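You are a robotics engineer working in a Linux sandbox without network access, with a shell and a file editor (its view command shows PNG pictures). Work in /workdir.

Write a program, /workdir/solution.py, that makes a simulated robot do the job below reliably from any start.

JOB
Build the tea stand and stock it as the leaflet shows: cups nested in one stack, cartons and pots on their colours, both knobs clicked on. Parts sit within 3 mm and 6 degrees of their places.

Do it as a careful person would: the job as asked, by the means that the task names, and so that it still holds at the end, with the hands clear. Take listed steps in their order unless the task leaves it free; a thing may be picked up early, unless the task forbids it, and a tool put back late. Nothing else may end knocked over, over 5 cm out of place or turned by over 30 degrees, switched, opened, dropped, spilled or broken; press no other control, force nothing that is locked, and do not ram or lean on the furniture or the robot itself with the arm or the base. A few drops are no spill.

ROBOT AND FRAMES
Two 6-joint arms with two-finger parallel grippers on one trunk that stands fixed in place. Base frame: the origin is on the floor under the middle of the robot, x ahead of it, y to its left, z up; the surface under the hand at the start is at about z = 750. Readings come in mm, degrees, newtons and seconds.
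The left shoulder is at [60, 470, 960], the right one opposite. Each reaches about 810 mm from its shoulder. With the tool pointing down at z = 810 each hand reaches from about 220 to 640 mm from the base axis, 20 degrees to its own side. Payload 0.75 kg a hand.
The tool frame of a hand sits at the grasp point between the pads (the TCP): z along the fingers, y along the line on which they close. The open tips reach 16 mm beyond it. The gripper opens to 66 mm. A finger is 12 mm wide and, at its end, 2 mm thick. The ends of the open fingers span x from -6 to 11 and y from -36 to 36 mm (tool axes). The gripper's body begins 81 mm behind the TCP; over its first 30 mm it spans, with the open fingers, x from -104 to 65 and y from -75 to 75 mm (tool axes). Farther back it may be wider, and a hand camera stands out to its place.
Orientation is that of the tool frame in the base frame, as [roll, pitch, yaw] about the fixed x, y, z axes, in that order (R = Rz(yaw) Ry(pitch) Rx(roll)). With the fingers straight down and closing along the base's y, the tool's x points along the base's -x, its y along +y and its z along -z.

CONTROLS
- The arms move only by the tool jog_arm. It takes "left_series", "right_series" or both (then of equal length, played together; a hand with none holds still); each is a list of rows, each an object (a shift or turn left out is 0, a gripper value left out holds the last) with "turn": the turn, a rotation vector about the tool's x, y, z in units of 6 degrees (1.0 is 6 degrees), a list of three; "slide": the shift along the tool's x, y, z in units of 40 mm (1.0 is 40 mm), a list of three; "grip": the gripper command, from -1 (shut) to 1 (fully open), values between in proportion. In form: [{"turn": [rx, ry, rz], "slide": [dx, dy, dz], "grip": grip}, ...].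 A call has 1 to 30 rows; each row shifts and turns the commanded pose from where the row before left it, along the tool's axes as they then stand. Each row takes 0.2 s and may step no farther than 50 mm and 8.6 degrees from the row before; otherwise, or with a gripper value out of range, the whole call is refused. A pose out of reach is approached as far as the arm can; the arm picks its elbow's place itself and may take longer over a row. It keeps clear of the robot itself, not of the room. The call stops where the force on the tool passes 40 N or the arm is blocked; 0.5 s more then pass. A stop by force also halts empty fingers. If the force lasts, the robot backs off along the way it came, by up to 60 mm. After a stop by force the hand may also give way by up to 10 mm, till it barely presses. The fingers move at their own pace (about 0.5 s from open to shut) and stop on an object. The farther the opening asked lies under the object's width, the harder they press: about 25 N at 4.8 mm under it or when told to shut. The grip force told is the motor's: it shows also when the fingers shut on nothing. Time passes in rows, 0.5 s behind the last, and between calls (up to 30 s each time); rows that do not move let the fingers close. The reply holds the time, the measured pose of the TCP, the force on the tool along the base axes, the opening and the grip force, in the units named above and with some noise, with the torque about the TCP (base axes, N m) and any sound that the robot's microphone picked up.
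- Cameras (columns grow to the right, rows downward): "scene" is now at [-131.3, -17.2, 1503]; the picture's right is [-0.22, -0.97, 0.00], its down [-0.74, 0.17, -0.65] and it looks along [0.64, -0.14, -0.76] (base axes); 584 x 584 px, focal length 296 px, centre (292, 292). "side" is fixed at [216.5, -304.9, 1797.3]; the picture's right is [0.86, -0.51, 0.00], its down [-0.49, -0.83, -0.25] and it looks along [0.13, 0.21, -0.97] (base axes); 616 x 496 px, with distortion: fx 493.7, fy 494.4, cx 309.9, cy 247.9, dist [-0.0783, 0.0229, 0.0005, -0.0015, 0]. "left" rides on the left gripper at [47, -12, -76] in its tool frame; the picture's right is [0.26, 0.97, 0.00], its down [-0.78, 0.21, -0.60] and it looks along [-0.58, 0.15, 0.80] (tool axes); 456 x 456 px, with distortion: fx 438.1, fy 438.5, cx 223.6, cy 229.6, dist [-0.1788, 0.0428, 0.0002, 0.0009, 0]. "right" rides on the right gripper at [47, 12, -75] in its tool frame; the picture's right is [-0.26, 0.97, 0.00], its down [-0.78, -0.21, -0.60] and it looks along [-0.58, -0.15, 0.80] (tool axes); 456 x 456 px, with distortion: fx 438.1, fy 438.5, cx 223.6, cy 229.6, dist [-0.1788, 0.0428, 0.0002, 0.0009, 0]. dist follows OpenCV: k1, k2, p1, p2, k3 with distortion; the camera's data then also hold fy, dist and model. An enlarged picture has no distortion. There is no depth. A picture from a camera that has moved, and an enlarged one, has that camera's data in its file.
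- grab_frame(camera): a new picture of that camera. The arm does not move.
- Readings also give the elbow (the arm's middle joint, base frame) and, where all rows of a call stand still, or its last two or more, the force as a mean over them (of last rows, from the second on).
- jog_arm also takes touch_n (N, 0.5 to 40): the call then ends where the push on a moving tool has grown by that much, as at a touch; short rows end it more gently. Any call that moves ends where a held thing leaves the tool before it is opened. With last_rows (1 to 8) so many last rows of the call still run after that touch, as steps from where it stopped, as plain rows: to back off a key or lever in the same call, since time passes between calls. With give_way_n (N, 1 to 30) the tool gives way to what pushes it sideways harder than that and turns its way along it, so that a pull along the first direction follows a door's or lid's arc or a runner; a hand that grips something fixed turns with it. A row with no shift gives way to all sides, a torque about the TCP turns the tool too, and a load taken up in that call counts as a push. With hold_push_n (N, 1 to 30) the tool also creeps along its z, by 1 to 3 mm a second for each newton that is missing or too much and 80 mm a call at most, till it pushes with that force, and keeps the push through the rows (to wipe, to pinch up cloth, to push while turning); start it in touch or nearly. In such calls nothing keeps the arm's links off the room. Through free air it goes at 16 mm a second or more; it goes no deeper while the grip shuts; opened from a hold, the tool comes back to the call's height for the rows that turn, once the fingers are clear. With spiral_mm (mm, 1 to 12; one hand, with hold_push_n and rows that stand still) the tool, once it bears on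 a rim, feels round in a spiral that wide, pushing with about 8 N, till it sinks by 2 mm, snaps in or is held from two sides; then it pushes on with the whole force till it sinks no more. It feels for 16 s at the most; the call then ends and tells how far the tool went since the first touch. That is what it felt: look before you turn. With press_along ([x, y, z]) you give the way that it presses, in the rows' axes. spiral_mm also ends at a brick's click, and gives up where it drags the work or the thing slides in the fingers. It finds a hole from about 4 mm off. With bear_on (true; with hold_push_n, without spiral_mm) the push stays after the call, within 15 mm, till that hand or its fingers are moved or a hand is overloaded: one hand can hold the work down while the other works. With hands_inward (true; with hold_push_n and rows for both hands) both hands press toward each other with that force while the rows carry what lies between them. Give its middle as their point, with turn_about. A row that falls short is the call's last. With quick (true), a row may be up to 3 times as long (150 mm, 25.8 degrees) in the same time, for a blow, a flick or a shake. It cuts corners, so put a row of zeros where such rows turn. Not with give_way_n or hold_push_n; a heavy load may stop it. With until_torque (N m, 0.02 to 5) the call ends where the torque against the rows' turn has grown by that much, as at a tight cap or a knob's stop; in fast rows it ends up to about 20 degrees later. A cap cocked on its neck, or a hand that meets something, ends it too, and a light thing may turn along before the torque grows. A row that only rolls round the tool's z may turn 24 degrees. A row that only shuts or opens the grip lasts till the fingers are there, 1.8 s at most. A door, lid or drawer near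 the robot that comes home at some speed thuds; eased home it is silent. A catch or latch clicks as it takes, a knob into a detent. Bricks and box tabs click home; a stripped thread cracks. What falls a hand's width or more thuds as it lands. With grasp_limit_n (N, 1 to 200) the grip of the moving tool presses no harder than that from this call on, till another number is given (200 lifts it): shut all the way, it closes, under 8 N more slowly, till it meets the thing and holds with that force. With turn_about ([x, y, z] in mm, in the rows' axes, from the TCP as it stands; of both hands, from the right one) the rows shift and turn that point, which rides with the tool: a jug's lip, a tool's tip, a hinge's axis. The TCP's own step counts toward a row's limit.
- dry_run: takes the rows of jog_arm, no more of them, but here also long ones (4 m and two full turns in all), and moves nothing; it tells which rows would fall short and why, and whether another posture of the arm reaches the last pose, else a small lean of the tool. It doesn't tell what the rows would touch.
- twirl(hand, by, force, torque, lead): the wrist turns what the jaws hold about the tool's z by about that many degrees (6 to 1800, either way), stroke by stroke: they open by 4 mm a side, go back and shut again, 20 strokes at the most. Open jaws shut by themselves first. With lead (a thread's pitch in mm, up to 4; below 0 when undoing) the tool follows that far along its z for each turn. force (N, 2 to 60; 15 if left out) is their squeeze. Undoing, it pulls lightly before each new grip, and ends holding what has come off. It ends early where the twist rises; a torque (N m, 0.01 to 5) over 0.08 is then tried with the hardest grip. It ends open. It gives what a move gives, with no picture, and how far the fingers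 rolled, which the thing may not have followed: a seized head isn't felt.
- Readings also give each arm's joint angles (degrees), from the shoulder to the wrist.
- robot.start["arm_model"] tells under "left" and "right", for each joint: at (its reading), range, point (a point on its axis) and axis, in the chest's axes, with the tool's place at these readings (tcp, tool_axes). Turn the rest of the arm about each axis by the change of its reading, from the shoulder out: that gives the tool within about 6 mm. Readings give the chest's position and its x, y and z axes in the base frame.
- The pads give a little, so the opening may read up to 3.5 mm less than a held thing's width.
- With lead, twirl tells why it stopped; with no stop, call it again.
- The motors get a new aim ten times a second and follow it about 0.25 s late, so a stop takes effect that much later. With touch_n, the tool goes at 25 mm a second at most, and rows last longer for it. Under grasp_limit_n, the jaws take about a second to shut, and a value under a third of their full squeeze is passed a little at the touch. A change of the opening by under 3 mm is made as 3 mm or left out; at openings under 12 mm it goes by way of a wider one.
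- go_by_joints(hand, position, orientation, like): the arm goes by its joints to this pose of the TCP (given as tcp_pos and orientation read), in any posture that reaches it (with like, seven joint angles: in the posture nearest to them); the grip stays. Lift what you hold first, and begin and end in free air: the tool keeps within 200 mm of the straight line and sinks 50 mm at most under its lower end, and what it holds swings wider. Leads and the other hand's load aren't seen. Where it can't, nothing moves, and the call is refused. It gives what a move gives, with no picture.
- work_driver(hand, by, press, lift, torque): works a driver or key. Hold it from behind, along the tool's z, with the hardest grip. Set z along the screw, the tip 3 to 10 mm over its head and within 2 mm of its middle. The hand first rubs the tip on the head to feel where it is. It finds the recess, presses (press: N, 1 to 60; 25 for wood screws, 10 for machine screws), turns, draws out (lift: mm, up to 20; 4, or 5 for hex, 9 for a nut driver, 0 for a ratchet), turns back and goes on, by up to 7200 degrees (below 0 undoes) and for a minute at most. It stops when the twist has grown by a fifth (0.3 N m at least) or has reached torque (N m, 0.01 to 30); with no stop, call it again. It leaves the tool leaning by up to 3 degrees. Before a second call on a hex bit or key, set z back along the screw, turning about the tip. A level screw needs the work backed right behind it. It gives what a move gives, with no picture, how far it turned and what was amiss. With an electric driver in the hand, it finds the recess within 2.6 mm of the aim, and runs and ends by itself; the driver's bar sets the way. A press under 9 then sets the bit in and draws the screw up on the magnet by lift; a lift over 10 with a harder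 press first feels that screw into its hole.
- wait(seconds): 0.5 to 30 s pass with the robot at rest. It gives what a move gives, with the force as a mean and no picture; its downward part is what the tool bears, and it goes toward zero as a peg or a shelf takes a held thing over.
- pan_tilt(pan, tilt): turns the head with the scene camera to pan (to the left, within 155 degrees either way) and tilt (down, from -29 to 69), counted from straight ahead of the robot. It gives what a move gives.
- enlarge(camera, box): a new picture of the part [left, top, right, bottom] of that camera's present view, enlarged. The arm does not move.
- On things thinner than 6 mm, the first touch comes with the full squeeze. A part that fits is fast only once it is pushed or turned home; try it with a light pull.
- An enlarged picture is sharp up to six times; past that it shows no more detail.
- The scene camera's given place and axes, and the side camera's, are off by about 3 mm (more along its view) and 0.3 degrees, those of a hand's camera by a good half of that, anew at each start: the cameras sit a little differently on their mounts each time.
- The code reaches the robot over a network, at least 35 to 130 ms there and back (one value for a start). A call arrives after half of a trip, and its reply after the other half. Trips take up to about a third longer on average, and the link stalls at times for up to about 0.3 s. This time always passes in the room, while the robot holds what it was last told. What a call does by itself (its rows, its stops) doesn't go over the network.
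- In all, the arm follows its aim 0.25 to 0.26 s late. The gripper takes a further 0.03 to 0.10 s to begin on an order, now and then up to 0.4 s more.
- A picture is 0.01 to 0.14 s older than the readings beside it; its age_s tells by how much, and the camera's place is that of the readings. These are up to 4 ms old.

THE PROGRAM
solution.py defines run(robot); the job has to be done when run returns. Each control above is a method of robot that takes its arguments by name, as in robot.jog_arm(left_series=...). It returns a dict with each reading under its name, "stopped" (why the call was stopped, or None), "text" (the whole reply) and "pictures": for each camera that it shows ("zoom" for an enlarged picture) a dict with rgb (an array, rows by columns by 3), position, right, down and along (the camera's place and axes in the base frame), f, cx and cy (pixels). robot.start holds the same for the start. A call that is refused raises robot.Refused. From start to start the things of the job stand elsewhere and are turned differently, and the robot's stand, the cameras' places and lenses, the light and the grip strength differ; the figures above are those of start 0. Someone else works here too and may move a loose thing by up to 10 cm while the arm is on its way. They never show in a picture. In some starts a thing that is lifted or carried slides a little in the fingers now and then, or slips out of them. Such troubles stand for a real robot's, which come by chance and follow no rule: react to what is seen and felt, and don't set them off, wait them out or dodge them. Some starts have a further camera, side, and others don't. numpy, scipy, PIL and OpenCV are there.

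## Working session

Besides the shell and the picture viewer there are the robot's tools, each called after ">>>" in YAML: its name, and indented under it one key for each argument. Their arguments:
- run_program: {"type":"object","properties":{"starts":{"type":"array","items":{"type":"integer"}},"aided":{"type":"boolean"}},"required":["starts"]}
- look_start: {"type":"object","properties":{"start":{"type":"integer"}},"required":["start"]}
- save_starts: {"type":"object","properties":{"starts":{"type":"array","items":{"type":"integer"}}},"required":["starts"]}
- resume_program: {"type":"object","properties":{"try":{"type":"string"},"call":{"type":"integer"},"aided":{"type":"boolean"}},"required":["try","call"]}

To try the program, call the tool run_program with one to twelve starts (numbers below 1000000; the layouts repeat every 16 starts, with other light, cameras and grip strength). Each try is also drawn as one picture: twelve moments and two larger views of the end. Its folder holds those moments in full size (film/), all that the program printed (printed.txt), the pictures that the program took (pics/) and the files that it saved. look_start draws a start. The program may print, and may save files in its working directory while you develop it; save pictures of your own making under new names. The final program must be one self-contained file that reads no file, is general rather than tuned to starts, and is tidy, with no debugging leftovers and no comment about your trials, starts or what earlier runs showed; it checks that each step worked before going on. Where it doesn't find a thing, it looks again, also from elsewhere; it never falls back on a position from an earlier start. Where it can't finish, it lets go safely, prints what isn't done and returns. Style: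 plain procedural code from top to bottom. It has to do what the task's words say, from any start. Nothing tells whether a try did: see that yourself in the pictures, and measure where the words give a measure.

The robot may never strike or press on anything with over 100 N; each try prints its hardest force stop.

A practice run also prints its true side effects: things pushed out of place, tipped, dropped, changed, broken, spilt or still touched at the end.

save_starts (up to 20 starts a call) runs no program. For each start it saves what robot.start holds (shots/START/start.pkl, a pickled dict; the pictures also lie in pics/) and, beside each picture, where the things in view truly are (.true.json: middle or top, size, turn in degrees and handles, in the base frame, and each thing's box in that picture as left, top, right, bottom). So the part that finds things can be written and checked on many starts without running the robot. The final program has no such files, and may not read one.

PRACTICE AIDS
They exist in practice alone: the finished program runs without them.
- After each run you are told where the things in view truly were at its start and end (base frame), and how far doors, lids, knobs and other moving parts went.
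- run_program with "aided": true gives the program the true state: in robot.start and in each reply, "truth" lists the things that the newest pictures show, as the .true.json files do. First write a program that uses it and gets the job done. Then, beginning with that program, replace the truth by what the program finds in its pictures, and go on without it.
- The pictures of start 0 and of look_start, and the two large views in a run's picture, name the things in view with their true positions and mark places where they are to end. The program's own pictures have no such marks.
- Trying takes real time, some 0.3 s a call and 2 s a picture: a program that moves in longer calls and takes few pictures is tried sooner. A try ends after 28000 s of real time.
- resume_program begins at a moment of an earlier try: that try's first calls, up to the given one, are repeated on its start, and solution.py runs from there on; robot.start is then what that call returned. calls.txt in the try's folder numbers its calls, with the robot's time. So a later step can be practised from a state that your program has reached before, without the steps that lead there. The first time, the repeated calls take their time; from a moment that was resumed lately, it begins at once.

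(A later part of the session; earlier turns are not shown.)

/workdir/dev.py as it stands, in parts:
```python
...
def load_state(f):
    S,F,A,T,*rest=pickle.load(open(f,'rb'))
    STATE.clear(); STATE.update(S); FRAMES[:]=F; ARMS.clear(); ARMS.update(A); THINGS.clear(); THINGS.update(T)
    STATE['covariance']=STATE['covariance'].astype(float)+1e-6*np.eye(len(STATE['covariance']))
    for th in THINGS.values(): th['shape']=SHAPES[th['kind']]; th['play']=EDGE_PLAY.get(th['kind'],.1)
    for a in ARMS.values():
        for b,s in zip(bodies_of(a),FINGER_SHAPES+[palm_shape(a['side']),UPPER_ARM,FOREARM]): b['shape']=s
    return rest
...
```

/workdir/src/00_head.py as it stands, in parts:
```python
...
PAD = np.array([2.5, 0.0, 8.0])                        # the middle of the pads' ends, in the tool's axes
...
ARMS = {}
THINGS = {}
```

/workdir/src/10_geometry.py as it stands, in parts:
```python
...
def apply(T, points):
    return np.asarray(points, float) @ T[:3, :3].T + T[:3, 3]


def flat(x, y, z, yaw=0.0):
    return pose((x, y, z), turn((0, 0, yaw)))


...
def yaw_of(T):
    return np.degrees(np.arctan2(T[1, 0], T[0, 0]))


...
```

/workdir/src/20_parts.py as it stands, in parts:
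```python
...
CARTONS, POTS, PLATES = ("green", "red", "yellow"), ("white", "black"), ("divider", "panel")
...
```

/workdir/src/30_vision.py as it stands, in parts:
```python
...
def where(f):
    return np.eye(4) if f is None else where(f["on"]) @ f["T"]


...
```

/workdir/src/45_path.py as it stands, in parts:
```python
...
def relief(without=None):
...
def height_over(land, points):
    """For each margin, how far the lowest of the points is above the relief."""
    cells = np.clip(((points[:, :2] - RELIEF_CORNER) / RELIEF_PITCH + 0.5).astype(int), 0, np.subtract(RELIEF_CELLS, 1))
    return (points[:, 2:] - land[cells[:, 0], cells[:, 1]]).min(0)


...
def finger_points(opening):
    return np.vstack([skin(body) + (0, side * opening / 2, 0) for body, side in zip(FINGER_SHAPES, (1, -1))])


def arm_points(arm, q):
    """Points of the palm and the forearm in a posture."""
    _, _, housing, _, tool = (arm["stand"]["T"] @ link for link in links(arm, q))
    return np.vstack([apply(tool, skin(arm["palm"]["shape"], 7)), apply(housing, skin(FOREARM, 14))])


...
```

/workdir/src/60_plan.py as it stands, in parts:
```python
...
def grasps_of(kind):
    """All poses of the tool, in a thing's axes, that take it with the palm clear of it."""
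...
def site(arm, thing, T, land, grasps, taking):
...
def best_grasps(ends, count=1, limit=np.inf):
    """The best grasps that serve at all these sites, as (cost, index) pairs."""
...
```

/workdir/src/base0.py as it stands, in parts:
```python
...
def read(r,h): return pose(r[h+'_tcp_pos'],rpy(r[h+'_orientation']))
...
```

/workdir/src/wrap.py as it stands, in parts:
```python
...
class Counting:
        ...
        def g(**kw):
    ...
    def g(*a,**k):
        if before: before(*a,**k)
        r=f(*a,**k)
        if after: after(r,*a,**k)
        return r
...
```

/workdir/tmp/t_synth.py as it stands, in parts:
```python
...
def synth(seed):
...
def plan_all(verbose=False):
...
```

```bash
cd /workdir && cat src/70_handle.py; cat src/wrap.py src/e8.py
```

```text
# ---------------------------------------------------------------- fine moves
# The joints' friction is steady only while they keep turning one way. So the tool comes down to its goal without
# ever rising, and the light wrist makes up for what it strays to the side.

def views_of(arm, points):
    """Enlarged views of the points by the scene camera and the resting hand, and the view of this hand."""
    cameras = ["scene"] + ([other(arm)["name"]] if other(arm)["resting"] else [])
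    views = [take(camera, points) for camera in cameras] + [take(arm["name"])]
    if base_in_doubt(views):
        find_base()
    return views


def vertical(arm, height):
    """The turns of the joints that raise or lower the tool, with what their friction first takes up."""
    tool = where(arm["tool"])
    sunk = np.clip((slack(arm) - SLACK_UP) / (SLACK_DOWN - SLACK_UP), 0, 1)
    way = np.clip(joints_toward(arm, shifted(tool, np.sign(height) * UP)) / 0.04, -1, 1)
    backlash = sunk if height > 0 else max(0.8 - sunk, 0)
    return joints_toward(arm, shifted(tool, height * UP)) + backlash * FRICTION * way


def leverage(arm, point):
    """How far a point of the tool moves, in world axes, for a degree of each joint."""
    gear = arm["flange"]["gear"]
    return where(arm["tool"])[:3, :3] @ (gear[:3] + np.radians(np.cross(gear[3:].T, point)).T)


def sideways(arm, point, shift, yaw):
    """The turns of the joints, those of the wrist above all, that shift a point of the tool and turn it about the vertical."""
    tool, gear = where(arm["tool"]), arm["flange"]["gear"]
    fine = shift * min(1, 2.5 / max(norm(shift), 1e-6))
    J = np.vstack([leverage(arm, point), tool[2, :3] @ gear[3:]])
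    return AGILITY * (J.T @ np.linalg.solve(J * AGILITY @ J.T, np.r_[fine, yaw])) + joints_toward(arm, shifted(tool, shift - fine))


def align(arm, goal, tolerance):
    """Turns the tool as in the goal and brings it over the goal, at its present height."""
    for _ in range(4):
        tool = where(arm["tool"])
        over = shifted(goal, (tool[2, 3] - goal[2, 3]) * UP)
        miss = difference(tool, over)
        if norm(miss[3:]) < tolerance and norm(miss[:3]) < 2.5:
            break
        turn_joints(arm, joints_toward(arm, over))


def descend(arm, point, goal, least=3.0, most=30.0, press=5.0, leeway=0.0, exact=np.inf):
    """Lowers the tool in ever smaller steps till a point of it is as in the goal pose, and as exactly as asked.

    Returns False where it comes to bear on something."""
    last, waits = None, 0
    for _ in range(45):
        tool = where(arm["tool"])
        error = apply(goal, point) - apply(tool, point)
        aside = error * (1, 1, 0) * max(0, 1 - leeway / max(norm(error[:2]), 1e-6))
        down = error[2] < -0.6
        if not down and norm(aside) < exact + 0.06 * waits:
            return True
        waits += not down
        yaw = turn_vector(goal[:3, :3] @ tool[:3, :3].T)[2]
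        drop = max(error[2], min(-least, 0.45 * error[2]), -most) if down else 0
        shift = (0.55 if drop < -5 else 0.75) * aside + (0 if last is None else 0.2 * (aside - last))
        by = sideways(arm, point, shift, 0.5 * np.sign(yaw) * max(abs(yaw) - 0.08 - leeway / 2, 0))
        last = aside
        if turn_joints(arm, by + (vertical(arm, min(drop, -1.3)) if down else 0)) or push(arm) > press:
            return False
    return False


def rub(arm, point, goal):
    """Slides a point of the tool that bears lightly on a rim to and fro across its goal. Returns whether it sinks in."""
    top, aim = apply(where(arm["tool"]), point)[2], arm["aim"]
    for _ in range(6):
        tool = where(arm["tool"])
        toward = unit((apply(goal, point) - apply(tool, point)) * (1, 1, 0))
        yaw = turn_vector(goal[:3, :3] @ tool[:3, :3].T)[2]
        ease = joints_toward(arm, shifted(tool, 0.5 * (push(arm) - 2.5) * UP))
        if turn_joints(arm, sideways(arm, point, 1.1 * toward, 0.5 * yaw) + ease):
            break
        if apply(where(arm["tool"]), point)[2] < top - 2:
            return True
    jog(arm, [aim])
    return False


def rise(arm, height):
    """Lifts the tool straight up by about that much, or as far as the arm reaches."""
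    top = where(arm["tool"])[2, 3] + height
    for _ in range(4):
        lack = top - where(arm["tool"])[2, 3]
        if lack < 3:
            break
        by = joints_toward(arm, tool_at(arm, raised(arm, arm["q"], lack + max(push(arm), 0)))) + vertical(arm, 0.01)
        turn_joints(arm, by, 10)


def relax(arm):
    """Takes the push out of the arm, so that the hand does not sink."""
    if push(arm) > 1.3:
        turn_joints(arm, joints_toward(arm, shifted(where(arm["tool"]), (0.85 * push(arm) + 1.5) * UP)))


# ---------------------------------------------------------------- taking hold and letting go

def holds(arm):
    return arm["held"] is not None and arm["opening"] > max(0.3 * arm["grasp"]["width"], arm["grasp"]["width"] - 8)


def attach(arm, thing, grasp):
    """Lets a thing ride with the hand that has shut on it, squared up between the pads."""
    T = inverse(where(arm["tool"])) @ where(thing)
    pad = apply(inverse(T), PAD)
    if not thing["shape"]["round"]:
        R = turn(np.degrees(np.cross(T[:3, :3] @ grasp["T"][:3, 1], (0, 1, 0)))) @ T[:3, :3]
        T = pose(PAD - R @ pad, R)
    T[1, 3] -= apply(T, apply(grasp["T"], PAD))[1]
    rolled = abs(grasp["roll"] * T[:3, 0])
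    put(arm["grip"], where(arm["tool"]), arm["tool"], np.r_[0.8, 0.25 + 0.04 * norm(rolled), 0.8, (0.5, 1.0, 0.5) + 0.3 * rolled])
    put(thing, where(arm["tool"]) @ T, arm["grip"], np.full(6, 0.05))
    arm.update(held=thing, grasp=grasp)


def let_go(arm, carrier):
    """Opens the hand and takes it up."""
    thing, grasp = arm["held"], arm["grasp"]
    relax(arm)
    put(thing, where(thing), carrier, (0.8, 0.8, 0.8, 1, 1, 0.5))
    arm["held"] = None
    set_opening(arm, grasp["release"])
    rise(arm, grasp["depth"] + 15)


def loosen_touched(thing):
    """Allows for a thing having pushed the base, and the parts on it that it touches."""
    base, points = THINGS["base"], apply(where(thing), skin(thing["shape"]))
    loosen(base, (1.5, 1.5, 0, 0, 0, 0.5))
    for near in known_things():
        if near["on"] is base and distance_to(near["shape"], where(near), points).min() < 4:
            loosen(near, (0.5, 0.5, 0.3, 0.7, 0.2 if near["kind"] in ("wall", "rail") else 0.7, 0.1))


def look_held(arm, place=None, touched=False):
    """Looks at what the hand holds, which may have slid and turned, and at its place. Returns whether it is seen in the hand."""
    thing, grip = arm["held"], arm["grip"]
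    if not holds(arm):
        return False
    loosen(grip, (0.3, 0.1, 0.3, 0.2, 0.4, 0.2))
    if touched:
        loosen(grip, (0.7, 0.3, 0.7, 0.5, 1.5, 0.3))
        loosen_touched(thing)
    views = views_of(arm, np.vstack([surroundings(thing, where(f)) for f in (place or thing, thing)]))
    down = unit(-where(arm["tool"])[2, :3] * (1, 0, 1))
    rolled = arm["grasp"]["roll"] * (inverse(where(arm["tool"])) @ where(thing))[:3, 0]
    slips = [(slide, (0, pivot, 0)) for slide in (0, 5, 10, 15, -5) for pivot in (0, -7, 7)]
    slips += [(slide, share * rolled) for slide in (0, 4) for share in (0.5, 1) if rolled.any()]
    guesses = [pose(PAD + slide * down, turn(spin)) @ pose(-PAD) @ grip["T"] for slide, spin in slips]
    share = observe_anew(views, thing, grip, guesses, (3, 0.4, 3, 1.5, 4, 0.7))
    if place:
        follow(place)
    return holds(arm) and share >= SEEN


def still_there(arm, thing):
    """Looks at a thing that is to be taken. Returns whether it and all near it stand about where they were believed to."""
    views = views_of(arm, surroundings(thing, where(thing)))
    groups = observe(views)
    share = agreement(groups, thing)[0]
    thing["known"] = share > 0.4
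    moved = forget_moved(groups)
    if thing["kind"] == "rail" and thing["on"] is THINGS["tray"] and share < 0.8 and find_ends(thing, views) > 8:
        return False
    return thing["known"] and not moved


def pick(arm, thing, plan):
    """Takes a thing from where it stands. Returns whether it is seen in the hand."""
    grasp = plan["grasp"]
    put(thing, plan["start"], thing["on"], (1.2, 1.2, 0.3, 0.3, 0.3, 0.1 if thing["shape"]["round"] else 1.2))
    arm["resting"] = False
    set_opening(arm, grasp["opening"])
    if not travel(arm, shifted(where(thing) @ grasp["T"], (grasp["depth"] + HOVER) * UP)):
        return False
    for height in (grasp["depth"] + 4, 0):
        if not still_there(arm, thing):
            rise(arm, 50)
            return False
        if height:
            align(arm, where(thing) @ grasp["T"], 1.0)
        if not descend(arm, PAD, shifted(where(thing) @ grasp["T"], height * UP), least=3 if height else 2, exact=1.0):
            rise(arm, grasp["depth"] + HOVER)
            return False
    set_opening(arm, 0)
    attach(arm, thing, grasp)
    if arm["opening"] > grasp["widest"]:
        let_go(arm, plan["carrier"])
        return False
    rise(arm, 40)
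    if thing["kind"] == "cup":
        loosen(arm["grip"], (1, 0.5, 1, 2, 1, 2))
    return look_held(arm)


# ---------------------------------------------------------------- putting things in their places
# A place is a frame with "gates": the heights above it at which the thing has to be exactly over it.

def hand_pose(arm, T):
    """The pose of the tool that brings what it holds to T."""
    return T @ inverse(where(arm["held"])) @ where(arm["tool"])


def foot_of(arm):
    """The foot of what the hand holds, in the tool's axes."""
    return (inverse(where(arm["tool"])) @ where(arm["held"]))[:3, 3]


def lower_held(arm, place, offset, **options):
    """Lowers the foot of what the hand holds to a point in the axes of its place."""
    return descend(arm, foot_of(arm), hand_pose(arm, where(place) @ pose(offset)), **options)


def height_in(thing, place):
    return where(thing)[2, 3] - where(place)[2, 3]


def follow(place):
    """Moves a place over the tops of the parts that carry it."""
    things = [below["thing"] for below in place["below"]]
    tops = [apply(inverse(where(place["on"])) @ where(thing), thing["shape"]["height"] * UP) for thing in things]
    if tops:
        x, y, z = np.mean(tops, axis=0)
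        place["T"] = pose((x, y, z - CUP_SINK if place["kind"] == "cup" else place["T"][2, 3]), place["T"][:3, :3])
    if len(tops) == 2:
        x, y, _ = (tops[1] - tops[0]) @ place["T"][:3, :3]
        place["T"] = place["T"] @ flat(0, 0, 0, np.degrees(np.arctan(y / x)))


def lodged(thing, place):
    """Whether all of a thing's foot is so far down in its place that it stays there when it is let go."""
    corners = thing["shape"]["corners"]
    foot = apply(inverse(where(place)) @ where(thing), corners[corners[:, 2] < 0.1])
    return -5 < foot[:, 2].max() < place["lodge"] and norm(foot[:, :2].mean(0)) < place["lodge"]


def enter(arm, place, aside):
    """Lowers what the hand holds through the gates of its place till it is down or bears on something."""
    thing = arm["held"]
    for number, gate in enumerate(place["gates"]):
        leeway = 0.4 * number
        if height_in(thing, place) > gate + 15:
            if not lower_held(arm, place, (*aside, gate + 9), leeway=leeway) or not look_held(arm, place):
                return
        if height_in(thing, place) > gate - 4:
            lower_held(arm, place, (*aside, gate + 2.5), least=1.5, press=3, leeway=leeway, exact=0.6)
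            if not (lower_held(arm, place, (*aside, gate - 4.5), least=1.5, most=2.5, press=2.5, leeway=leeway)
                    or height_in(thing, place) < gate + 2 and rub(arm, foot_of(arm), hand_pose(arm, where(place) @ pose((*aside, 0))))):
                return
    if place["kind"] == "cup" and place["below"]:
        lower_held(arm, place, (0, 0, CUP_DROP), least=2, most=12, press=2.5, exact=0.8)
    else:
        lower_held(arm, place, (0, 0, -1), least=2.5, most=6 if place["gates"] else 20, press=3.5, leeway=1.2)


def seat(arm, place):
    """Takes what the hand holds to its place. Returns whether it is seen to be down in it."""
    thing, first_gate = arm["held"], max(place["gates"], default=0)
    clear = max(entry_height(thing, where(place), relief()) - 10, first_gate)
    if not travel(arm, hand_pose(arm, shifted(where(place), (clear + HOVER) * UP))) or not look_held(arm, place):
        return False
    for aside in PECKS:
        if height_in(thing, place) > clear + 12:
            align(arm, hand_pose(arm, where(place)), 0.5)
            if clear > first_gate + 10:
                lower_held(arm, place, (0, 0, clear + 3), exact=1.0)
        enter(arm, place, aside)
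        relax(arm)
        if not look_held(arm, place, True):
            return False
        if lodged(thing, place):
            return True
        height, turned = height_in(thing, place), norm(difference(where(place), where(thing))[3:5])
        if place["kind"] in PLATES and height < first_gate - 6:
            continue        # drawn up out of their slots, it would take the walls along
        if place["kind"] == "wall" and height < first_gate - 1.5 and rub(arm, foot_of(arm), hand_pose(arm, where(place))):
            continue
        gate = min([gate for gate in place["gates"] if gate > height - 5], default=height)
        loosen_touched(thing)
        rise(arm, (gate + 9 if turned < 2 else clear + HOVER) - height)
        if not look_held(arm, place):
            return False
        if turned > 2 and np.isinf(strain(arm, joints_for(arm, hand_pose(arm, shifted(where(place), clear * UP))))):
            return False
    return False


def new_snap():
    return STATE["snaps"] > sum(thing["snapped"] for thing in THINGS.values())


def tamp(arm, thing):
    """Pushes a knob that has just been let go down with the fingertips, ever harder, till it snaps on."""
    set_opening(arm, 0)
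    observe(views_of(arm, surroundings(thing, where(thing))))
    tool, points = where(arm["tool"]), finger_points(arm["opening"])
    heights = apply(tool, points)[:, 2]
    tip = np.mean(points[heights < heights.min() + 1.5], axis=0) * (1, 0, 1)
    on_top = shifted(tool, apply(where(thing), thing["shape"]["height"] * UP) - apply(tool, tip))
    if descend(arm, tip, shifted(on_top, 6 * UP), exact=1.0):
        descend(arm, tip, shifted(on_top, -15 * UP), least=2, most=2.5, press=3, leeway=0.5)
        more, aim = -1.5 * np.degrees(np.degrees(leverage(arm, tip)[2] / 1000) / STIFFNESS), arm["aim"]
        for _ in range(7):
            if new_snap() or arm["force"] > 28 or turn_joints(arm, more):
                break
        jog(arm, [aim])
    loosen_touched(thing)
    rise(arm, 25)




# ======================================== development only
import pickle,time,os,glob,functools
np.set_printoptions(precision=2,suppress=True,linewidth=200)
DEV=dict(n=0,calls=0,log=None,pics=True,truth={},moves=[])
def L(*a):
    if DEV['log'] is None: DEV['log']=open('log.txt','w')
    print('[%d t%.0f c%.0f]'%(DEV['calls'],STATE.get('reply',{}).get('time_s',0),time.process_time()),*a,file=DEV['log'],flush=True)
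class Counting:
    def __init__(s,r): s.r=r; s.start=r.start; s.Refused=r.Refused
    def __getattr__(s,k):
        f=getattr(s.r,k)
        def g(**kw):
            DEV['calls']+=1
            if DEV['calls']>DEV.get('cap',1e9): DEV['cap']=1e9; raise RuntimeError('call cap')
            r=f(**kw)
            snd=[l for l in r.get('text','').split('\n') if any(w in l.lower() for w in ('sound','heard','click','thud'))]
            if snd: L('SOUND',snd,[(a,b) for a,b in r.items() if 'sound' in a])
            if k=='enlarge' and DEV['calls']<12: L('KEYS',list(r))
            if r.get('truth'): DEV['truth']=r['truth']
            return r
        return g
def draw(view,groups):
    im=view['rgb'].astype(np.float32); gain=230/np.percentile(im[::4,::4],98)
    im=(255*np.clip(im*gain/255,0,1)**.85).astype(np.uint8)
    for g in groups:
        if g['view'] is view:
            for p,ok in zip(g['pixels'],g['good']):
                cv2.circle(im,tuple(np.round((p-.5)*16).astype(int).tolist()),14,(0,255,0) if ok else (255,0,255),-1,cv2.LINE_AA,4)
    return cv2.resize(im,(520,520),interpolation=cv2.INTER_AREA) if im.shape[0]>520 else cv2.copyMakeBorder(im,0,520-im.shape[0],0,520-im.shape[1],0)
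def rel(t,to=None):
    D=inverse(where(THINGS['base']) if to is None else to)@where(t); return np.r_[D[:3,3],turn_vector(D[:3,:3])]
def at():
    a=DEV.get('arm'); p=DEV.get('place')
    return rel(a['held'],where(p)) if a and p and a['held'] else ''
_observe=observe
def observe(views,things=None):
    if DEV.get('in'): return _observe(views,things)
    DEV['in']=True
    before={h:where(a['tool']) for h,a in ARMS.items()}; held={h:inverse(before[h])@where(a['held']) for h,a in ARMS.items() if a['held']}
    B=where(THINGS['base']); a0=at(); snapshot('s%03d.pkl'%(DEV['n']+1),[v['camera'] for v in views])
    try: G=_observe(views,things)
    finally: DEV['in']=False
    DEV['n']+=1
    if DEV['pics']: cv2.imwrite('v%03d.jpg'%DEV['n'],np.hstack([draw(v,G) for v in views])[...,::-1])
    h=views[-1]['camera']; txt=''
    if h in ARMS:
        txt='corr %.1f'%norm(difference(before[h],where(ARMS[h]['tool']))[:3])
        if h in held:
            sl=difference(held[h],inverse(where(ARMS[h]['tool']))@where(ARMS[h]['held']))
            txt+=' %s %s %.2f%s at %s'%('slip' if norm(sl[:3])<2.5 and norm(sl[3:])<3 else 'SLIDE',sl.round(1),agreement(G,ARMS[h]['held'])[0],[agreement(G,ARMS[h]['held'],v)[1] for v in views],at())
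    db=difference(B,where(THINGS['base']))
    if norm(db)>1: txt+=' base %s'%db.round(1)
    poor=[(t['name'],round(s,2),round(n/max(s,.01))) for t in known_things() for s,n in [agreement(G,t)] if s<.5 and sum(len(g['good']) for g in G if g['thing'] is t)>15]
    L('look',DEV['n'],' '.join('%s%.2f'%(v['camera'][0],agreement(G,view=v)[0]) for v in views),txt,'POOR %s'%str(poor).replace('np.float64','') if poor else '')
    return G
_jog=jog
def jog(arm,aims,stride=30.0,**o):
    a=arm['aim']; b=where(arm['tool']); q0=arm['q']; r=_jog(arm,aims,stride,**o); T=where(arm['tool'])
    print(DEV['calls'],arm['name'][0],*np.r_[arm['q'],arm['q']-q0,solve_joints(arm,inverse(arm['shoulder'])@arm['aim'])+arm['flange']['total']-arm['q']].round(2),file=DEV.setdefault('jl',open('joints.txt','a')),flush=True)
    L('    jog',arm['name'][0],len(aims),'d',(aims[-1][:3,3]-a[:3,3]).round(1),'mv',(T[:3,3]-b[:3,3]).round(1),'off',(arm['reading'][:3,3]-arm['aim'][:3,3]).round(1),'w',arm['opening'],'g',STATE['reply'][arm['name']+'_finger_force'],'s %.1f'%slack(arm),'F',np.round(STATE['reply'][arm['name']+'_contact_force']).astype(int),'STOP '+r if r else '',at())
    return r
def logged(name,before=None,after=None):
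    f=globals()[name]
    def g(*a,**k):
        if before: before(*a,**k)
        r=f(*a,**k)
        if after: after(r,*a,**k)
        return r
    globals()[name]=g
def describe(p):
    if p is None: return None
    G=p['grasp']['T']
    return '%s %s cost %.1f at %s w%d along %s%s'%(p['thing']['name'],p['arm']['name'],p['cost'],apply(G,PAD).round(),p['grasp']['width'],(p['start']@G)[:3,2],' RELAY %s'%p['place']['T'][:3,3] if p['place']['on'] is THINGS['tray'] else '')
logged('choose',None,lambda r,p,*a:L('PLAN',p['kind'],describe(r)))
logged('pick',lambda *a:DEV.update(place=None),lambda r,arm,t,p:L('PICK',t['name'],r,arm['opening']))
logged('seat',lambda arm,p:DEV.update(arm=arm,place=p),lambda r,arm,p:L('SEAT',r))
logged('enter',None,lambda r,*a:L(' ENTER',a[-1],at()))
logged('lower_held',None,lambda r,arm,p,h,**k:L('  lower',round(float(h[2]),1),r,at()))
logged('let_go',lambda *a:L('  release',at()))
logged('tamp',lambda arm,t:L('  TAMP',t['name'],rel(t,where(DEV['place']))))
logged('look_after',None,lambda r,arm,t,p:L('  AFTER',t['known'],rel(t,where(p))))
logged('calibrate',None,lambda r,arm:L('CALIB',arm['name'],round(r,2),difference(arm['mount'],arm['camera']['T'])))
logged('set_back',lambda *a:L('SETBACK'))
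logged('attach',lambda arm,t,g:L('  grasp off',(where(arm['tool'])[:3,3]-(where(t)@g['T'])[:3,3]).round(1),'w',arm['opening']))
logged('relay',None,lambda r,*a:L(' relay',describe(r)))
logged('carry',None,lambda r,*a:L('CARRY',r))
logged('rub',None,lambda r,*a:L('  RUB',r,at()))
logged('forget_moved',None,lambda r,*a:r and L('MOVED',[n for n,t in THINGS.items() if not t['known']]))
logged('travel',None,lambda r,arm,g:r or L('TRAVEL FAILED',difference(where(arm['tool']),g)))
logged('picture_turn',None,lambda r,c,v:L('  LOGO',r,'world %.0f'%((r+yaw_of(where(c)))%180)))
logged('line_up',lambda a,p:L('  yaw before %.0f'%yaw_of(p['T'])),lambda r,a,p:L('  yaw after %.0f'%yaw_of(p['T'])))
logged('sits',None,lambda r,t,p,*a:L('SITS',t['name'],r,rel(t,where(p))))
logged('search_table',None,lambda r,*a:L('SEARCH missing',[n for n,t in THINGS.items() if not t['known']]))
def snapshot(name,*more):
    "light copy of the state, without shapes"
    S={k:v for k,v in STATE.items() if k not in('robot','wide','reply')}; S['covariance']=S['covariance'].astype(np.float32) if more else S['covariance']
    if not more: S.update(wide=STATE['wide'],reply=STATE['reply'])
    bodies=list(THINGS.values())+[b for a in ARMS.values() for b in bodies_of(a)]; shapes=[b['shape'] for b in bodies]
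    for b in bodies: b['shape']={}
    try: pickle.dump((S,FRAMES,ARMS,THINGS,DEV['calls'])+more,open(name,'wb'))
    finally:
        for b,s in zip(bodies,shapes): b['shape']=s
def checkpoint(tag):
    note_reply(STATE['robot'].wait(seconds=.5))
    snapshot('cp_%s.pkl'%tag)
    L('CHECKPOINT',tag)
def resume(robot):
    "state saved at the moment that robot.start shows, or False"
    if robot.start['time_s']<1: return False
    S,F,A,T,calls=pickle.load(open('/workdir/runs/%s/cp_%s.pkl'%RESUME,'rb'))
    STATE.update(S); FRAMES[:]=F; ARMS.update(A); THINGS.update(T); DEV['calls']=calls
    for th in THINGS.values(): th['shape']=SHAPES[th['kind']]; th['play']=EDGE_PLAY.get(th['kind'],.1)
    for a in ARMS.values():
        for b,s in zip(bodies_of(a),FINGER_SHAPES+[palm_shape(a['side']),UPPER_ARM,FOREARM]): b['shape']=s
    old=STATE['places']; new=_leaflet()
    for o,n in zip(old,new): o.update({k:v for k,v in n.items() if k not in('thing','below')})
    STATE['robot']=robot
    return True
_run=run; _fill=fill
SKIP=()
def fill(place):
    k=[p is place for p in STATE['places']].index(True)
    if place['thing'] or place['kind'] in SKIP: return True
    if k==0: checkpoint('00')
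    DEV['cap']=min(DEV['calls']+450,2600)
    r=_fill(place); L('FILL',k,place['kind'],r); DEV['cap']=1e9
    checkpoint('%02d'%(k+1))
    return r or place['kind'] in CARTONS+POTS+('knob',)
_leaflet=list_places
def list_places():
    STATE['places']=_leaflet(); return STATE['places']
def run(robot):
    robot=Counting(robot)
    try:
        if robot.start['time_s']<1: return _run(robot)
        resume(robot)
        for place in STATE['places']:
            if not fill(place): break
        for arm in ARMS.values(): rest(arm)
        report(STATE['places'])
    except RuntimeError as e: print('ERR',e); L('ERR',e); checkpoint('99')
```

```bash
cd /workdir && cat tmp/t_synth.py; cat tmp/t_plan.py; cat dev.py | head -60
```

```text
exec(open('/workdir/tmp/t_plan.py').read().split("if __name__")[0])
import re
RUNS=sorted(glob.glob('runs/049_*'))
def synth(seed):
    rng=np.random.default_rng(seed); run=RUNS[seed%len(RUNS)]
    L=open(run+'/log.txt').read(); k=int(re.search(r'SEARCH.*?\] look (\d+)',L,re.S).group(1))
    load_state(run+'/s%03d.pkl'%k)
    x,y=rng.uniform(460,570),rng.uniform(-150,70); flip=rng.random()<.25
    THINGS['tray']['T']=flat(x,y,755,-90+rng.uniform(-1.5,1.5))
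    THINGS['base']['T']=flat(rng.uniform(-20,20),rng.uniform(-5,5),0,180) if flip else np.eye(4)
    for t in THINGS.values(): t['done']=False
    return '%d %s (%d,%d)%s'%(seed,run[14:],x,y,' flip' if flip else '')
def plan_all(verbose=False):
    out=[]; places=list_places(); bad=[]
    rail=THINGS['rail']; p=relay(rail,*sites_for(rail,where(places[-3]))); out.append('park:'+(play(p) if p else 'NONE'))
    if not p: bad.append(out[-1])
    for place in places:
        txt=place['kind'][:4]+':'; worst=0
        for _ in range(4):
            p=choose(place)
            if p is None: txt+='NONE'; worst=99; break
            txt+=play(p); worst=max(worst,p['cost']-(0 if p['place'] is place else 2))
            if p['place'] is place: break
        else: txt+='LOOP'; worst=99
        th=p['thing'] if p else next(t for t in known_things() if t['kind']==place['kind'] and not t['done'])
        if worst==99: th['T']=inverse(where(th['on']))@where(place)
        th['done']=True; out.append(txt)
        if worst>7: bad.append(txt)
    return out if verbose else bad
if __name__=='__main__':
    for seed in range(int(sys.argv[1]),int(sys.argv[2])):
        print(synth(seed),' '.join(plan_all()),flush=True)
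exec(open('/workdir/dev.py').read())
import json
def world(k):
    start=pickle.load(open('shots/%d/start.pkl'%k,'rb'))
    STATE.clear(); STATE['covariance']=np.zeros((0,0)); STATE['snaps']=0; FRAMES.clear(); ARMS.clear(); THINGS.clear()
    for h in ('left','right'): set_up_arm(start,h)
    note_reply(start); set_up_things(); STATE['floor']=TABLE_Z
    d=json.load(open(glob.glob('shots/%d/pics/*scene.true.json'%k)[0]))['things']
    rail=[x for x in d if 'rail' in x['name']][0]
    tray=flat(*rail['centre'][:2],755,rail['yaw'])@pose((0,-103,0)); THINGS['tray'].update(T=tray,known=True)
    def st(n,T): THINGS[n].update(T=inverse(tray)@T,known=True)
    for n,_,h in PARTS:
        if h is not None: st(n,tray@h)
    b=[x for x in d if 'base' in x['name']][0]; st('base',flat(*b['centre'][:2],755,b['yaw']))
    for i,x in enumerate([x for x in d if 'cup' in x['name']]): st('cup %d'%(i+1),flat(*(np.array(x['centre'])-[0,0,31])))
    for n,x in zip(CARTONS,[x for x in d if 'carton' in x['name']]): st(n+' carton',flat(*(np.array(x['centre'])-[0,0,39]),x['yaw']+90))
    for n,p in (('white pot',(277,-138.5)),('black pot',(215.8,-148.8)),('knob 1',(-195.8,71)),('knob 2',(-236,110))):
        T=tray@flat(*p,0)
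        if height_over(relief(),apply(T,skin(THINGS[n]['shape'])))[0]>-1: st(n,T)
def desc(p):
    G=p['grasp']['T']; z=G[:3,2]
    return '%s%.1f@%s/%d'%(p['arm']['name'][0],p['cost'],','.join('%d'%round(v) for v in apply(G,PAD)[[0,2]]),np.degrees(np.arccos(-z[2])).round())
def play(p):
    th=p['thing']; th['T']=inverse(where(th['on']))@p['end']
    return ('R'+desc(p)+str(th['T'][:2,3].round().astype(int)) if p['place']['on'] is THINGS['tray'] else desc(p))
if __name__=='__main__':
  for k in map(int,sys.argv[1:]):
    world(k); t0=time.process_time(); out=[]; places=list_places()
    rail=THINGS['rail']; p=relay(rail,*sites_for(rail,where(places[-3]))); out.append('park:'+(play(p) if p else 'NONE'))
    for place in places:
        txt=place['kind'][:4]+':'
        if not any(t['kind']==place['kind'] and not t['done'] for t in known_things()): continue
        for _ in range(3):
            p=choose(place)
            if p is None: txt+='NONE'; break
            txt+=play(p)
            if p['place'] is place: p['thing']['done']=True; break
        out.append(txt)
    print(k,round(time.process_time()-t0),' '.join(out),flush=True)
import glob,pickle,time,sys,os
for _f in sorted(glob.glob('/workdir/src/[0-9]*.py')):
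    exec(compile(open(_f).read(),_f,'exec'))
from PIL import Image
np.set_printoptions(precision=2,suppress=True,linewidth=170)
def draw(view,groups,s=1.5,gain=None):
    im=view['rgb'].astype(float); gain=gain or 230/np.percentile(im,98)
    im=cv2.resize((255*np.clip(im*gain/255,0,1)**.85).astype(np.uint8),None,fx=s,fy=s,interpolation=cv2.INTER_CUBIC)
    for g in groups:
        if g['view'] is view:
            for p,ok in zip(g['pixels'],g.get('good',np.ones(len(g['pixels']),bool))):
                cv2.circle(im,tuple(np.round((p*s-.5)*16).astype(int).tolist()),18,(0,255,0) if ok else (255,0,255),-1,cv2.LINE_AA,4)
    return im
def sheet(ims,f,cols=3):
    h=max(i.shape[0] for i in ims);w=max(i.shape[1] for i in ims)
    W=np.zeros((h*((len(ims)+cols-1)//cols),w*cols,3),np.uint8)
    for k,i in enumerate(ims): W[k//cols*h:k//cols*h+i.shape[0],k%cols*w:k%cols*w+i.shape[1]]=i
    Image.fromarray(W).save(f)
def edge_report(G,shp,minn=6,thr=0.12):
    "per-edge triangulated offsets in the shape's frame"
    acc={}
    for g in G:
        if g['thing']['shape'] is not shp: continue
        _,J=locate(g,[g['thing']]); Jn=np.einsum('ni,nij->nj',g['across'],J)[:,:3]
        for j,p,e,m,ok in zip(Jn,g['points'],g['edges'],g['miss'],g['good']):
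            acc.setdefault(e if e<500 else (500,int(p[2]//12)),[]).append((j,p,m,ok))
    for e,l in sorted(acc.items(),key=lambda a:str(a[0])):
        if len(l)<minn: continue
        J=np.array([a[0] for a in l]);p=np.array([a[1] for a in l]);m=np.array([a[2] for a in l]);ok=np.mean([a[3] for a in l])
        if isinstance(e,tuple):
            r=unit(p*[1,1,0]); print('  sil z',e[1]*12+6,len(l),'dr',np.median(m/(J*r).sum(1)).round(2)); continue
        allp=shp['points'][shp['edges']==e]; t=shp['tangents'][shp['edges']==e]; c=allp.mean(0)
        ring=abs(t.mean(0)).max()<.5
        A=np.c_[(J*unit((p-c)*[1,1,0])).sum(1),J[:,2],J[:,0],J[:,1]] if ring else J
        x=np.zeros(A.shape[1])
        for _ in range(8):
            w=1/(1+((m-A@x)/.6)**2)**2; H=(A.T*w)@A+np.eye(len(x))*(np.array([1,1,8,8]) if ring else 1.5); x=np.linalg.solve(H,A.T@(w*m))
        if abs(x).max()>thr: print('  ring' if ring else '  line',c.round(1),norm(allp[0]-c).round(1) if ring else t[0].round(1),len(l),round(ok,2),x)
def plot(series,f,w=1300,h=150):
    "series: list of (title, x, [y...])"
    ims=[]
    for title,x,ys in series:
        im=np.full((h,w,3),255,np.uint8); x=np.array(x,float); lo=min(np.min(y) for y in ys); hi=max(np.max(y) for y in ys)+1e-9
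        for y,c in zip(ys,[(0,0,0),(220,0,0),(0,140,0),(0,0,220),(200,120,0),(160,0,160)]):
            p=np.c_[10+(x-x.min())/(np.ptp(x)+1e-9)*(w-20),h-6-(np.array(y)-lo)/(hi-lo)*(h-24)]
            cv2.polylines(im,[np.round(p*16).astype(np.int32)],False,c,1,cv2.LINE_AA,4)
        cv2.putText(im,'%s  y %.2f..%.2f  x %.0f..%.0f'%(title,lo,hi,x.min(),x.max()),(4,13),0,.45,(0,0,0),1,cv2.LINE_AA); im[-1]=128; ims.append(im)
    Image.fromarray(np.vstack(ims)).save(f)
def load_state(f):
    S,F,A,T,*rest=pickle.load(open(f,'rb'))
    STATE.clear(); STATE.update(S); FRAMES[:]=F; ARMS.clear(); ARMS.update(A); THINGS.clear(); THINGS.update(T)
    STATE['covariance']=STATE['covariance'].astype(float)+1e-6*np.eye(len(STATE['covariance']))
    for th in THINGS.values(): th['shape']=SHAPES[th['kind']]; th['play']=EDGE_PLAY.get(th['kind'],.1)
    for a in ARMS.values():
        for b,s in zip(bodies_of(a),FINGER_SHAPES+[palm_shape(a['side']),UPPER_ARM,FOREARM]): b['shape']=s
    return rest
def load_look(run,k):
    "state before look k of a run, and its views"
    import json
    d='/workdir/runs/%s/'%run
```

```bash
cd /workdir && export OMP_NUM_THREADS=1 OPENBLAS_NUM_THREADS=1 && cat > tmp/t_lay.py <<'EOF'
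exec(open('/workdir/dev.py').read())
import re
seen={}
for run in sorted(glob.glob('runs/04[0-9]_*'),reverse=True)+sorted(glob.glob('runs/03[0-9]_*'),reverse=True):
    k=int(run.split('start')[1])%16
    if k in seen or not os.path.exists(run+'/cp_00.pkl'): continue
    try: load_state(run+'/cp_00.pkl')
    except Exception as e: continue
    seen[k]=run
    tr=where(THINGS['tray'])
    s='%2d tray(%d,%d,%.0f) base(%d,%d,%.0f) '%(k,tr[0,3],tr[1,3],yaw_of(tr),*THINGS['base']['T'][:2,3],yaw_of(THINGS['base']['T']))
    for n,t in THINGS.items():
        if t['kind'] in ('knob','cup')+POTS+CARTONS: s+='%s(%d,%d) '%(t['kind'][:2],*t['T'][:2,3])
    seen[k]=s
for k in sorted(seen): print(seen[k])
EOF
python tmp/t_lay.py
```

```text
 0 tray(469,-139,-91) base(0,0,0) gr(265,-71) re(325,-71) ye(205,-53) cu(-195,-115) cu(-222,-41) cu(-338,75) cu(-315,-31) cu(-337,-151) wh(278,-137) bl(215,-149) kn(-196,70) kn(-236,109) 
 1 tray(566,-44,-89) base(0,0,0) gr(267,-55) re(325,-71) ye(205,-70) cu(-221,-136) cu(-221,-41) cu(-314,-131) cu(-337,89) cu(-341,-29) wh(341,-133) bl(245,-142) kn(-205,43) kn(-189,104) 
 2 tray(484,-139,-90) base(0,0,0) gr(321,-147) re(384,-132) ye(205,-70) cu(-221,-41) cu(-221,-136) cu(-342,-30) cu(-338,61) cu(-319,-161) wh(262,-173) bl(215,-148) kn(-251,162) kn(-261,26) 
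 3 tray(470,12,-90) base(0,0,-0) gr(254,-52) re(336,-57) ye(205,-70) cu(-221,-136) cu(-221,-41) cu(-314,-131) cu(-314,-31) cu(-325,70) wh(297,-136) bl(211,-169) kn(-222,36) kn(-258,104) 
 4 tray(530,11,-90) base(0,0,0) gr(265,-70) re(332,-54) ye(202,-51) cu(-207,-122) cu(-221,-41) cu(-314,-131) cu(-315,-31) cu(-338,97) wh(298,-158) bl(199,-161) kn(-268,36) kn(-265,163) 
 5 tray(513,-136,-91) base(0,0,0) gr(265,-71) re(325,-71) ye(205,-70) cu(-214,-52) cu(-217,-159) cu(-329,81) cu(-315,-31) cu(-338,-113) wh(301,-148) bl(215,-148) kn(-256,84) kn(-255,154) 
 6 tray(479,-47,-91) base(0,0,0) gr(16,-174) re(325,-70) ye(202,-53) cu(-221,-41) cu(-221,-136) cu(-315,-131) cu(-315,-31) cu(-315,68) wh(319,-168) bl(215,-148) kn(-257,35) kn(-266,202) 
 7 tray(483,-43,-90) base(0,0,0) gr(265,-70) re(325,-70) ye(205,-70) cu(-221,-41) cu(-193,-161) cu(-315,-9) cu(-327,-108) cu(-320,87) wh(348,-130) bl(215,-148) kn(-245,98) kn(-185,19) 
 8 tray(463,39,-91) base(0,0,-0) gr(265,-70) re(347,-73) ye(195,-98) cu(-221,-136) cu(-221,-41) cu(-301,-12) cu(-294,86) cu(-341,-109) wh(301,-147) bl(215,-148) kn(-185,45) kn(-263,228) 
 9 tray(479,38,-90) base(0,0,-0) gr(265,-70) re(325,-70) ye(210,-49) cu(-221,-136) cu(-221,-41) cu(-314,-31) cu(-315,68) cu(-331,-156) wh(279,-150) bl(215,-148) kn(-197,79) kn(-255,112) 
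10 tray(531,-91,-90) base(0,0,0) gr(290,-83) re(327,-146) ye(205,-70) cu(-221,-136) cu(-221,-41) cu(-317,-163) cu(-283,67) cu(-315,-31) wh(228,-139) bl(119,-212) kn(-221,36) kn(-183,107) 
11 tray(483,61,-90) base(0,0,-0) gr(265,-70) re(325,-70) ye(205,-70) cu(-221,-136) cu(-221,-41) cu(-294,81) cu(-314,-131) cu(-340,-39) wh(346,-168) bl(215,-148) kn(-230,21) kn(-199,115) 
12 tray(536,-36,-90) base(16,-1,-179) gr(28,-207) re(261,-64) ye(205,-70) cu(-213,-145) cu(-201,-53) cu(-312,-151) cu(-321,-15) cu(-302,83) wh(287,-148) bl(215,-148) kn(-221,36) kn(-270,142) 
13 tray(537,-36,-90) base(0,0,0) gr(270,-31) re(325,-71) ye(217,-104) cu(-221,-136) cu(-221,-41) cu(-305,-158) cu(-314,-31) cu(-315,69) wh(301,-148) bl(233,-166) kn(-260,86) kn(-247,37) 
14 tray(470,-88,-91) base(0,0,0) gr(265,-70) re(332,-45) ye(205,-70) cu(-221,-136) cu(-222,-41) cu(-315,-31) cu(-314,-131) cu(-315,68) wh(349,-136) bl(226,-138) kn(-184,62) kn(-255,70) 
15 tray(516,10,-92) base(0,0,-0) gr(259,-52) re(325,-71) ye(205,-70) cu(-234,-123) cu(-221,-41) cu(-314,-31) cu(-318,51) cu(-330,-140) wh(301,-147) bl(240,-158) kn(-258,54) kn(-198,113) 
```

```bash
cd /workdir && export OMP_NUM_THREADS=1 OPENBLAS_NUM_THREADS=1 && cat > tmp/t_kn.py <<'EOF'
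exec(open('/workdir/tmp/t_synth.py').read().split("if __name__=='__main__':\n    for seed")[0])
for seed in (10,42,46,56,66):
    print(synth(seed), 'easel',THINGS['leaflet']['T'][:2,3])
    for n in ('knob 1','knob 2'):
        t=THINGS[n]; land=relief(without=t); g=grasps_of('knob')
        e=site(ARMS['left'],t,where(t),land,g,True)
        print('  ',n,where(t)[:3,3].round(),t['T'][:2,3].round(),'finite',np.isfinite(e['bounds']).any(1).sum(),'of',len(g),[(round(c,1),round(np.degrees(np.arccos(-g[i]['T'][2,2])))) for c,i in best_grasps([e],4)])
print(ARMS['left']['lengths'])
EOF
python tmp/t_kn.py
```

```text
10 76 (565,-104) easel [ 39.96 189.42]
   knob 1 [606. 117. 755.] [-222.   37.] finite 28 of 38 [(np.float64(3.6), 22), (np.float64(4.3), 22)]
   knob 2 [712. 164. 750.] [-271.  142.] finite 11 of 38 []
42 70 (545,-53) easel [  3.12 200.27]
   knob 1 [578. 205. 755.] [-258.   35.] finite 38 of 38 [(np.float64(0.7), 15), (np.float64(0.7), 8), (np.float64(0.7), 7), (np.float64(0.9), 15)]
   knob 2 [744. 215. 750.] [-266.  202.] finite 0 of 38 []
46 76 (559,-133) easel [ 39.96 189.42]
   knob 1 [595.  89. 755.] [-222.   37.] finite 28 of 38 []
   knob 2 [700. 139. 750.] [-271.  142.] finite 9 of 38 []
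56 72 (539,-146) easel [ 55.41 194.2 ]
   knob 1 [583.  40. 755.] [-186.   46.] finite 24 of 38 []
   knob 2 [766. 119. 750.] [-263.  229.] finite 0 of 38 []
66 70 (561,2) flip easel [  3.12 200.27]
   knob 1 [595. 261. 755.] [-258.   35.] finite 38 of 38 [(np.float64(0.5), 8), (np.float64(0.6), 7), (np.float64(0.7), 15), (np.float64(0.8), 0)]
   knob 2 [762. 270. 750.] [-266.  202.] finite 0 of 38 []
(np.float64(305.8510421757624), np.float64(299.94574509400866), np.float64(199.76138265440593))
```

```bash
cd /workdir && export OMP_NUM_THREADS=1 OPENBLAS_NUM_THREADS=1 && cat > tmp/t_kn.py <<'EOF'
exec(open('/workdir/tmp/t_synth.py').read().split("if __name__=='__main__':\n    for seed")[0])
for seed in (10,46):
    print(synth(seed), 'easel',THINGS['leaflet']['T'][:2,3])
    print(plan_all(True))
    for n in ('knob 2',):
        t=THINGS[n]; synthT=None
        t['T']=flat(-271,142,-5)
        land=relief(without=t); g=grasps_of('knob')
        e=site(ARMS['left'],t,where(t),land,g,True)
        print('  ',n,where(t)[:3,3].round(),t['T'][:2,3].round(),'finite',np.isfinite(e['bounds']).any(1).sum(),'of',len(g),[(round(c,1),round(np.degrees(np.arccos(-g[i]['T'][2,2])))) for c,i in best_grasps([e],4)])
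        for i in np.flatnonzero(np.isfinite(e['bounds']).any(1)):
            for tw in np.flatnonzero(np.isfinite(e['bounds'][i])):
                fingers = np.vstack([finger_points(o) for o in np.linspace(20, 38, 3)])
                print('     lean',round(np.degrees(np.arccos(-g[i]['T'][2,2]))),apply(g[i]['T'],PAD).round(),tw,e['bounds'][i,tw].round(1),e['q'][i,tw].round(),'fing',height_over(land,apply(e['poses'][i,tw],fingers)).round(1),'arm',height_over(land,arm_points(ARMS['left'],e['q'][i,tw])).round(1))
EOF
python tmp/t_kn.py | cut -c1-260 | head -70
```

```text
10 76 (565,-104) easel [ 39.96 189.42]
['park:Rr10.0@-55,7/31[540 120]', 'wall:r1.9@-68,42/30', 'wall:r0.3@0,42/15', 'divi:r1.8@-16,50/30', 'divi:r4.8@-32,57/30', 'gree:r1.5@0,69/45', 'red:r2.5@0,73/38', 'yell:r2.3@0,73/30', 'whit:r0.7@0,56/23', 'blac:r0.4@0,56/15', 'cup:l1.0@0,58/38', 'cup:r1.6@0,
   knob 2 [712. 164. 750.] [-271.  142.] finite 12 of 38 []
     lean 68 [ 0.  0. 13.] 3 3.2 [ -21.   77.   51. -133.   21.  142.] fing [-4.4 -4.9 -4.9 -4.9] arm [-21.1 -21.1 -21.1 -21.1]
     lean 68 [ 0.  0. 13.] 4 4.5 [ -27.   76.   53.  154.   18. -158.] fing [-3.2 -3.8 -4.9 -4.9] arm [-21.1 -21.1 -21.1 -21.1]
     lean 52 [ 0.  0. 13.] 3 3.7 [-22.  76.  42. -50.  16.  58.] fing [-5.9 -5.9 -5.9 -5.9] arm [6. 6. 6. 6.]
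     lean 45 [ 0.  0. 13.] 4 1.8 [-27.  78.  35.  14.  24. -18.] fing [-2.7 -4.4 -6.1 -6.1] arm [19.7 19.7 19.7 19.7]
     lean 45 [ 0.  0. 13.] 13 1.8 [ -22.   78.   35.  -25.   25. -146.] fing [-5.1 -5.1 -5.1 -5.1] arm [-3.7 -3.7 -3.7 -3.7]
     lean 52 [ 0.  0. 13.] 13 4.1 [ -22.   76.   43.  -53.   15. -119.] fing [-4.7 -4.7 -4.7 -4.7] arm [-23. -23. -23. -23.]
     lean 68 [ 0.  0. 13.] 13 2.9 [ -21.   77.   51. -135.   21.  -37.] fing [-3.5 -3.6 -3.6 -3.6] arm [-59.9 -59.9 -59.9 -59.9]
     lean 68 [ 0.  0. 13.] 14 4.0 [-27.  77.  53. 155.  18.  21.] fing [-3.  -3.3 -3.5 -3.6] arm [-54.9 -54.9 -54.9 -54.9]
     lean 68 [ 0.  0. 15.] 3 3.1 [ -21.   77.   51. -133.   21.  141.] fing [-2.4 -2.9 -2.9 -2.9] arm [-19.1 -19.1 -19.1 -19.1]
     lean 68 [ 0.  0. 15.] 4 4.4 [ -27.   76.   53.  154.   18. -158.] fing [-1.2 -1.8 -2.9 -2.9] arm [-19.1 -19.1 -19.1 -19.1]
     lean 52 [ 0.  0. 15.] 3 3.7 [-22.  76.  42. -49.  16.  58.] fing [-3.9 -3.9 -3.9 -3.9] arm [8. 8. 8. 8.]
     lean 45 [ 0.  0. 15.] 4 1.7 [-27.  77.  35.  14.  24. -18.] fing [-0.7 -2.4 -4.1 -4.1] arm [21.7 21.7 21.7 21.7]
     lean 45 [ 0.  0. 15.] 13 1.8 [ -22.   78.   35.  -25.   26. -147.] fing [-3.1 -3.1 -3.1 -3.1] arm [-1.7 -1.7 -1.7 -1.7]
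     lean 52 [ 0.  0. 15.] 13 4.1 [ -22.   76.   43.  -52.   15. -119.] fing [-2.7 -2.7 -2.7 -2.7] arm [-21. -21. -21. -21.]
     lean 68 [ 0.  0. 15.] 13 2.9 [ -21.   77.   51. -134.   21.  -37.] fing [-1.5 -1.6 -1.6 -1.6] arm [-57.9 -57.9 -57.9 -57.9]
     lean 68 [ 0.  0. 15.] 14 4.0 [-27.  76.  53. 154.  18.  21.] fing [-1.  -1.3 -1.5 -1.6] arm [-52.9 -52.9 -52.9 -52.9]
46 76 (559,-133) easel [ 39.96 189.42]
['park:Rr9.1@20,7/31[450 120]', 'wall:r1.1@-22,42/38', 'wall:r0.2@0,42/8', 'divi:r1.7@-16,50/30', 'divi:r3.4@-45,57/23', 'gree:r1.2@0,69/38', 'red:r1.7@0,69/30', 'yell:r2.8@0,69/22', 'whit:r0.6@0,56/15', 'blac:r0.4@0,56/15', 'cup:r1.1@0,58/31', 'cup:r1.7@0,58/
   knob 2 [700. 139. 750.] [-271.  142.] finite 10 of 38 []
     lean 68 [ 0.  0. 13.] 3 4.1 [ -24.   77.   52. -146.   19.  152.] fing [-4.4 -4.9 -4.9 -4.9] arm [-21.1 -21.1 -21.1 -21.1]
     lean 68 [ 0.  0. 13.] 4 3.6 [ -31.   77.   52.  140.   19. -147.] fing [-3.2 -3.8 -4.9 -4.9] arm [-21.1 -21.1 -21.1 -21.1]
     lean 52 [ 0.  0. 13.] 4 4.5 [-30.  76.  43.  46.  14. -53.] fing [-3.2 -4.5 -5.9 -5.9] arm [6. 6. 6. 6.]
     lean 45 [ 0.  0. 13.] 3 1.7 [-25.  78.  34. -18.  25.  23.] fing [-6.1 -6.1 -6.1 -6.1] arm [19.7 19.7 19.7 19.7]
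     lean 45 [ 0.  0. 13.] 13 2.0 [ -25.   77.   36.  -19.   23. -155.] fing [-5.1 -5.1 -5.1 -5.1] arm [-3.7 -3.7 -3.7 -3.7]
     lean 45 [ 0.  0. 13.] 14 2.4 [-30.  78.  36.  22.  24. 151.] fing [-2.4 -3.7 -5.1 -5.1] arm [1.3 1.3 1.3 1.3]
     lean 68 [ 0.  0. 13.] 13 3.6 [ -24.   77.   52. -147.   19.  -27.] fing [-3.5 -3.6 -3.6 -3.6] arm [-59.9 -59.9 -59.9 -59.9]
     lean 68 [ 0.  0. 13.] 14 3.3 [-31.  77.  52. 141.  20.  32.] fing [-3.  -3.3 -3.5 -3.6] arm [-54.9 -54.9 -54.9 -54.9]
     lean 68 [ 0.  0. 15.] 3 4.1 [ -24.   76.   52. -146.   18.  151.] fing [-2.4 -2.9 -2.9 -2.9] arm [-19.1 -19.1 -19.1 -19.1]
     lean 68 [ 0.  0. 15.] 4 3.6 [ -31.   76.   52.  140.   19. -147.] fing [-1.2 -1.8 -2.9 -2.9] arm [-19.1 -19.1 -19.1 -19.1]
     lean 52 [ 0.  0. 15.] 4 4.4 [-30.  76.  43.  46.  14. -52.] fing [-1.2 -2.5 -3.9 -3.9] arm [8. 8. 8. 8.]
     lean 45 [ 0.  0. 15.] 3 1.7 [-25.  78.  34. -18.  25.  23.] fing [-4.1 -4.1 -4.1 -4.1] arm [21.7 21.7 21.7 21.7]
     lean 45 [ 0.  0. 15.] 4 1.7 [-30.  78.  34.  20.  26. -27.] fing [-0.7 -2.4 -4.1 -4.1] arm [21.7 21.7 21.7 21.7]
     lean 45 [ 0.  0. 15.] 13 2.0 [ -25.   77.   36.  -19.   23. -156.] fing [-3.1 -3.1 -3.1 -3.1] arm [-1.7 -1.7 -1.7 -1.7]
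     lean 45 [ 0.  0. 15.] 14 2.3 [-30.  77.  36.  21.  24. 151.] fing [-0.4 -1.7 -3.1 -3.1] arm [3.3 3.3 3.3 3.3]
     lean 68 [ 0.  0. 15.] 13 3.5 [ -24.   77.   53. -147.   19.  -28.] fing [-1.5 -1.6 -1.6 -1.6] arm [-57.9 -57.9 -57.9 -57.9]
     lean 68 [ 0.  0. 15.] 14 3.3 [-31.  77.  52. 141.  20.  32.] fing [-1.  -1.3 -1.5 -1.6] arm [-52.9 -52.9 -52.9 -52.9]
```

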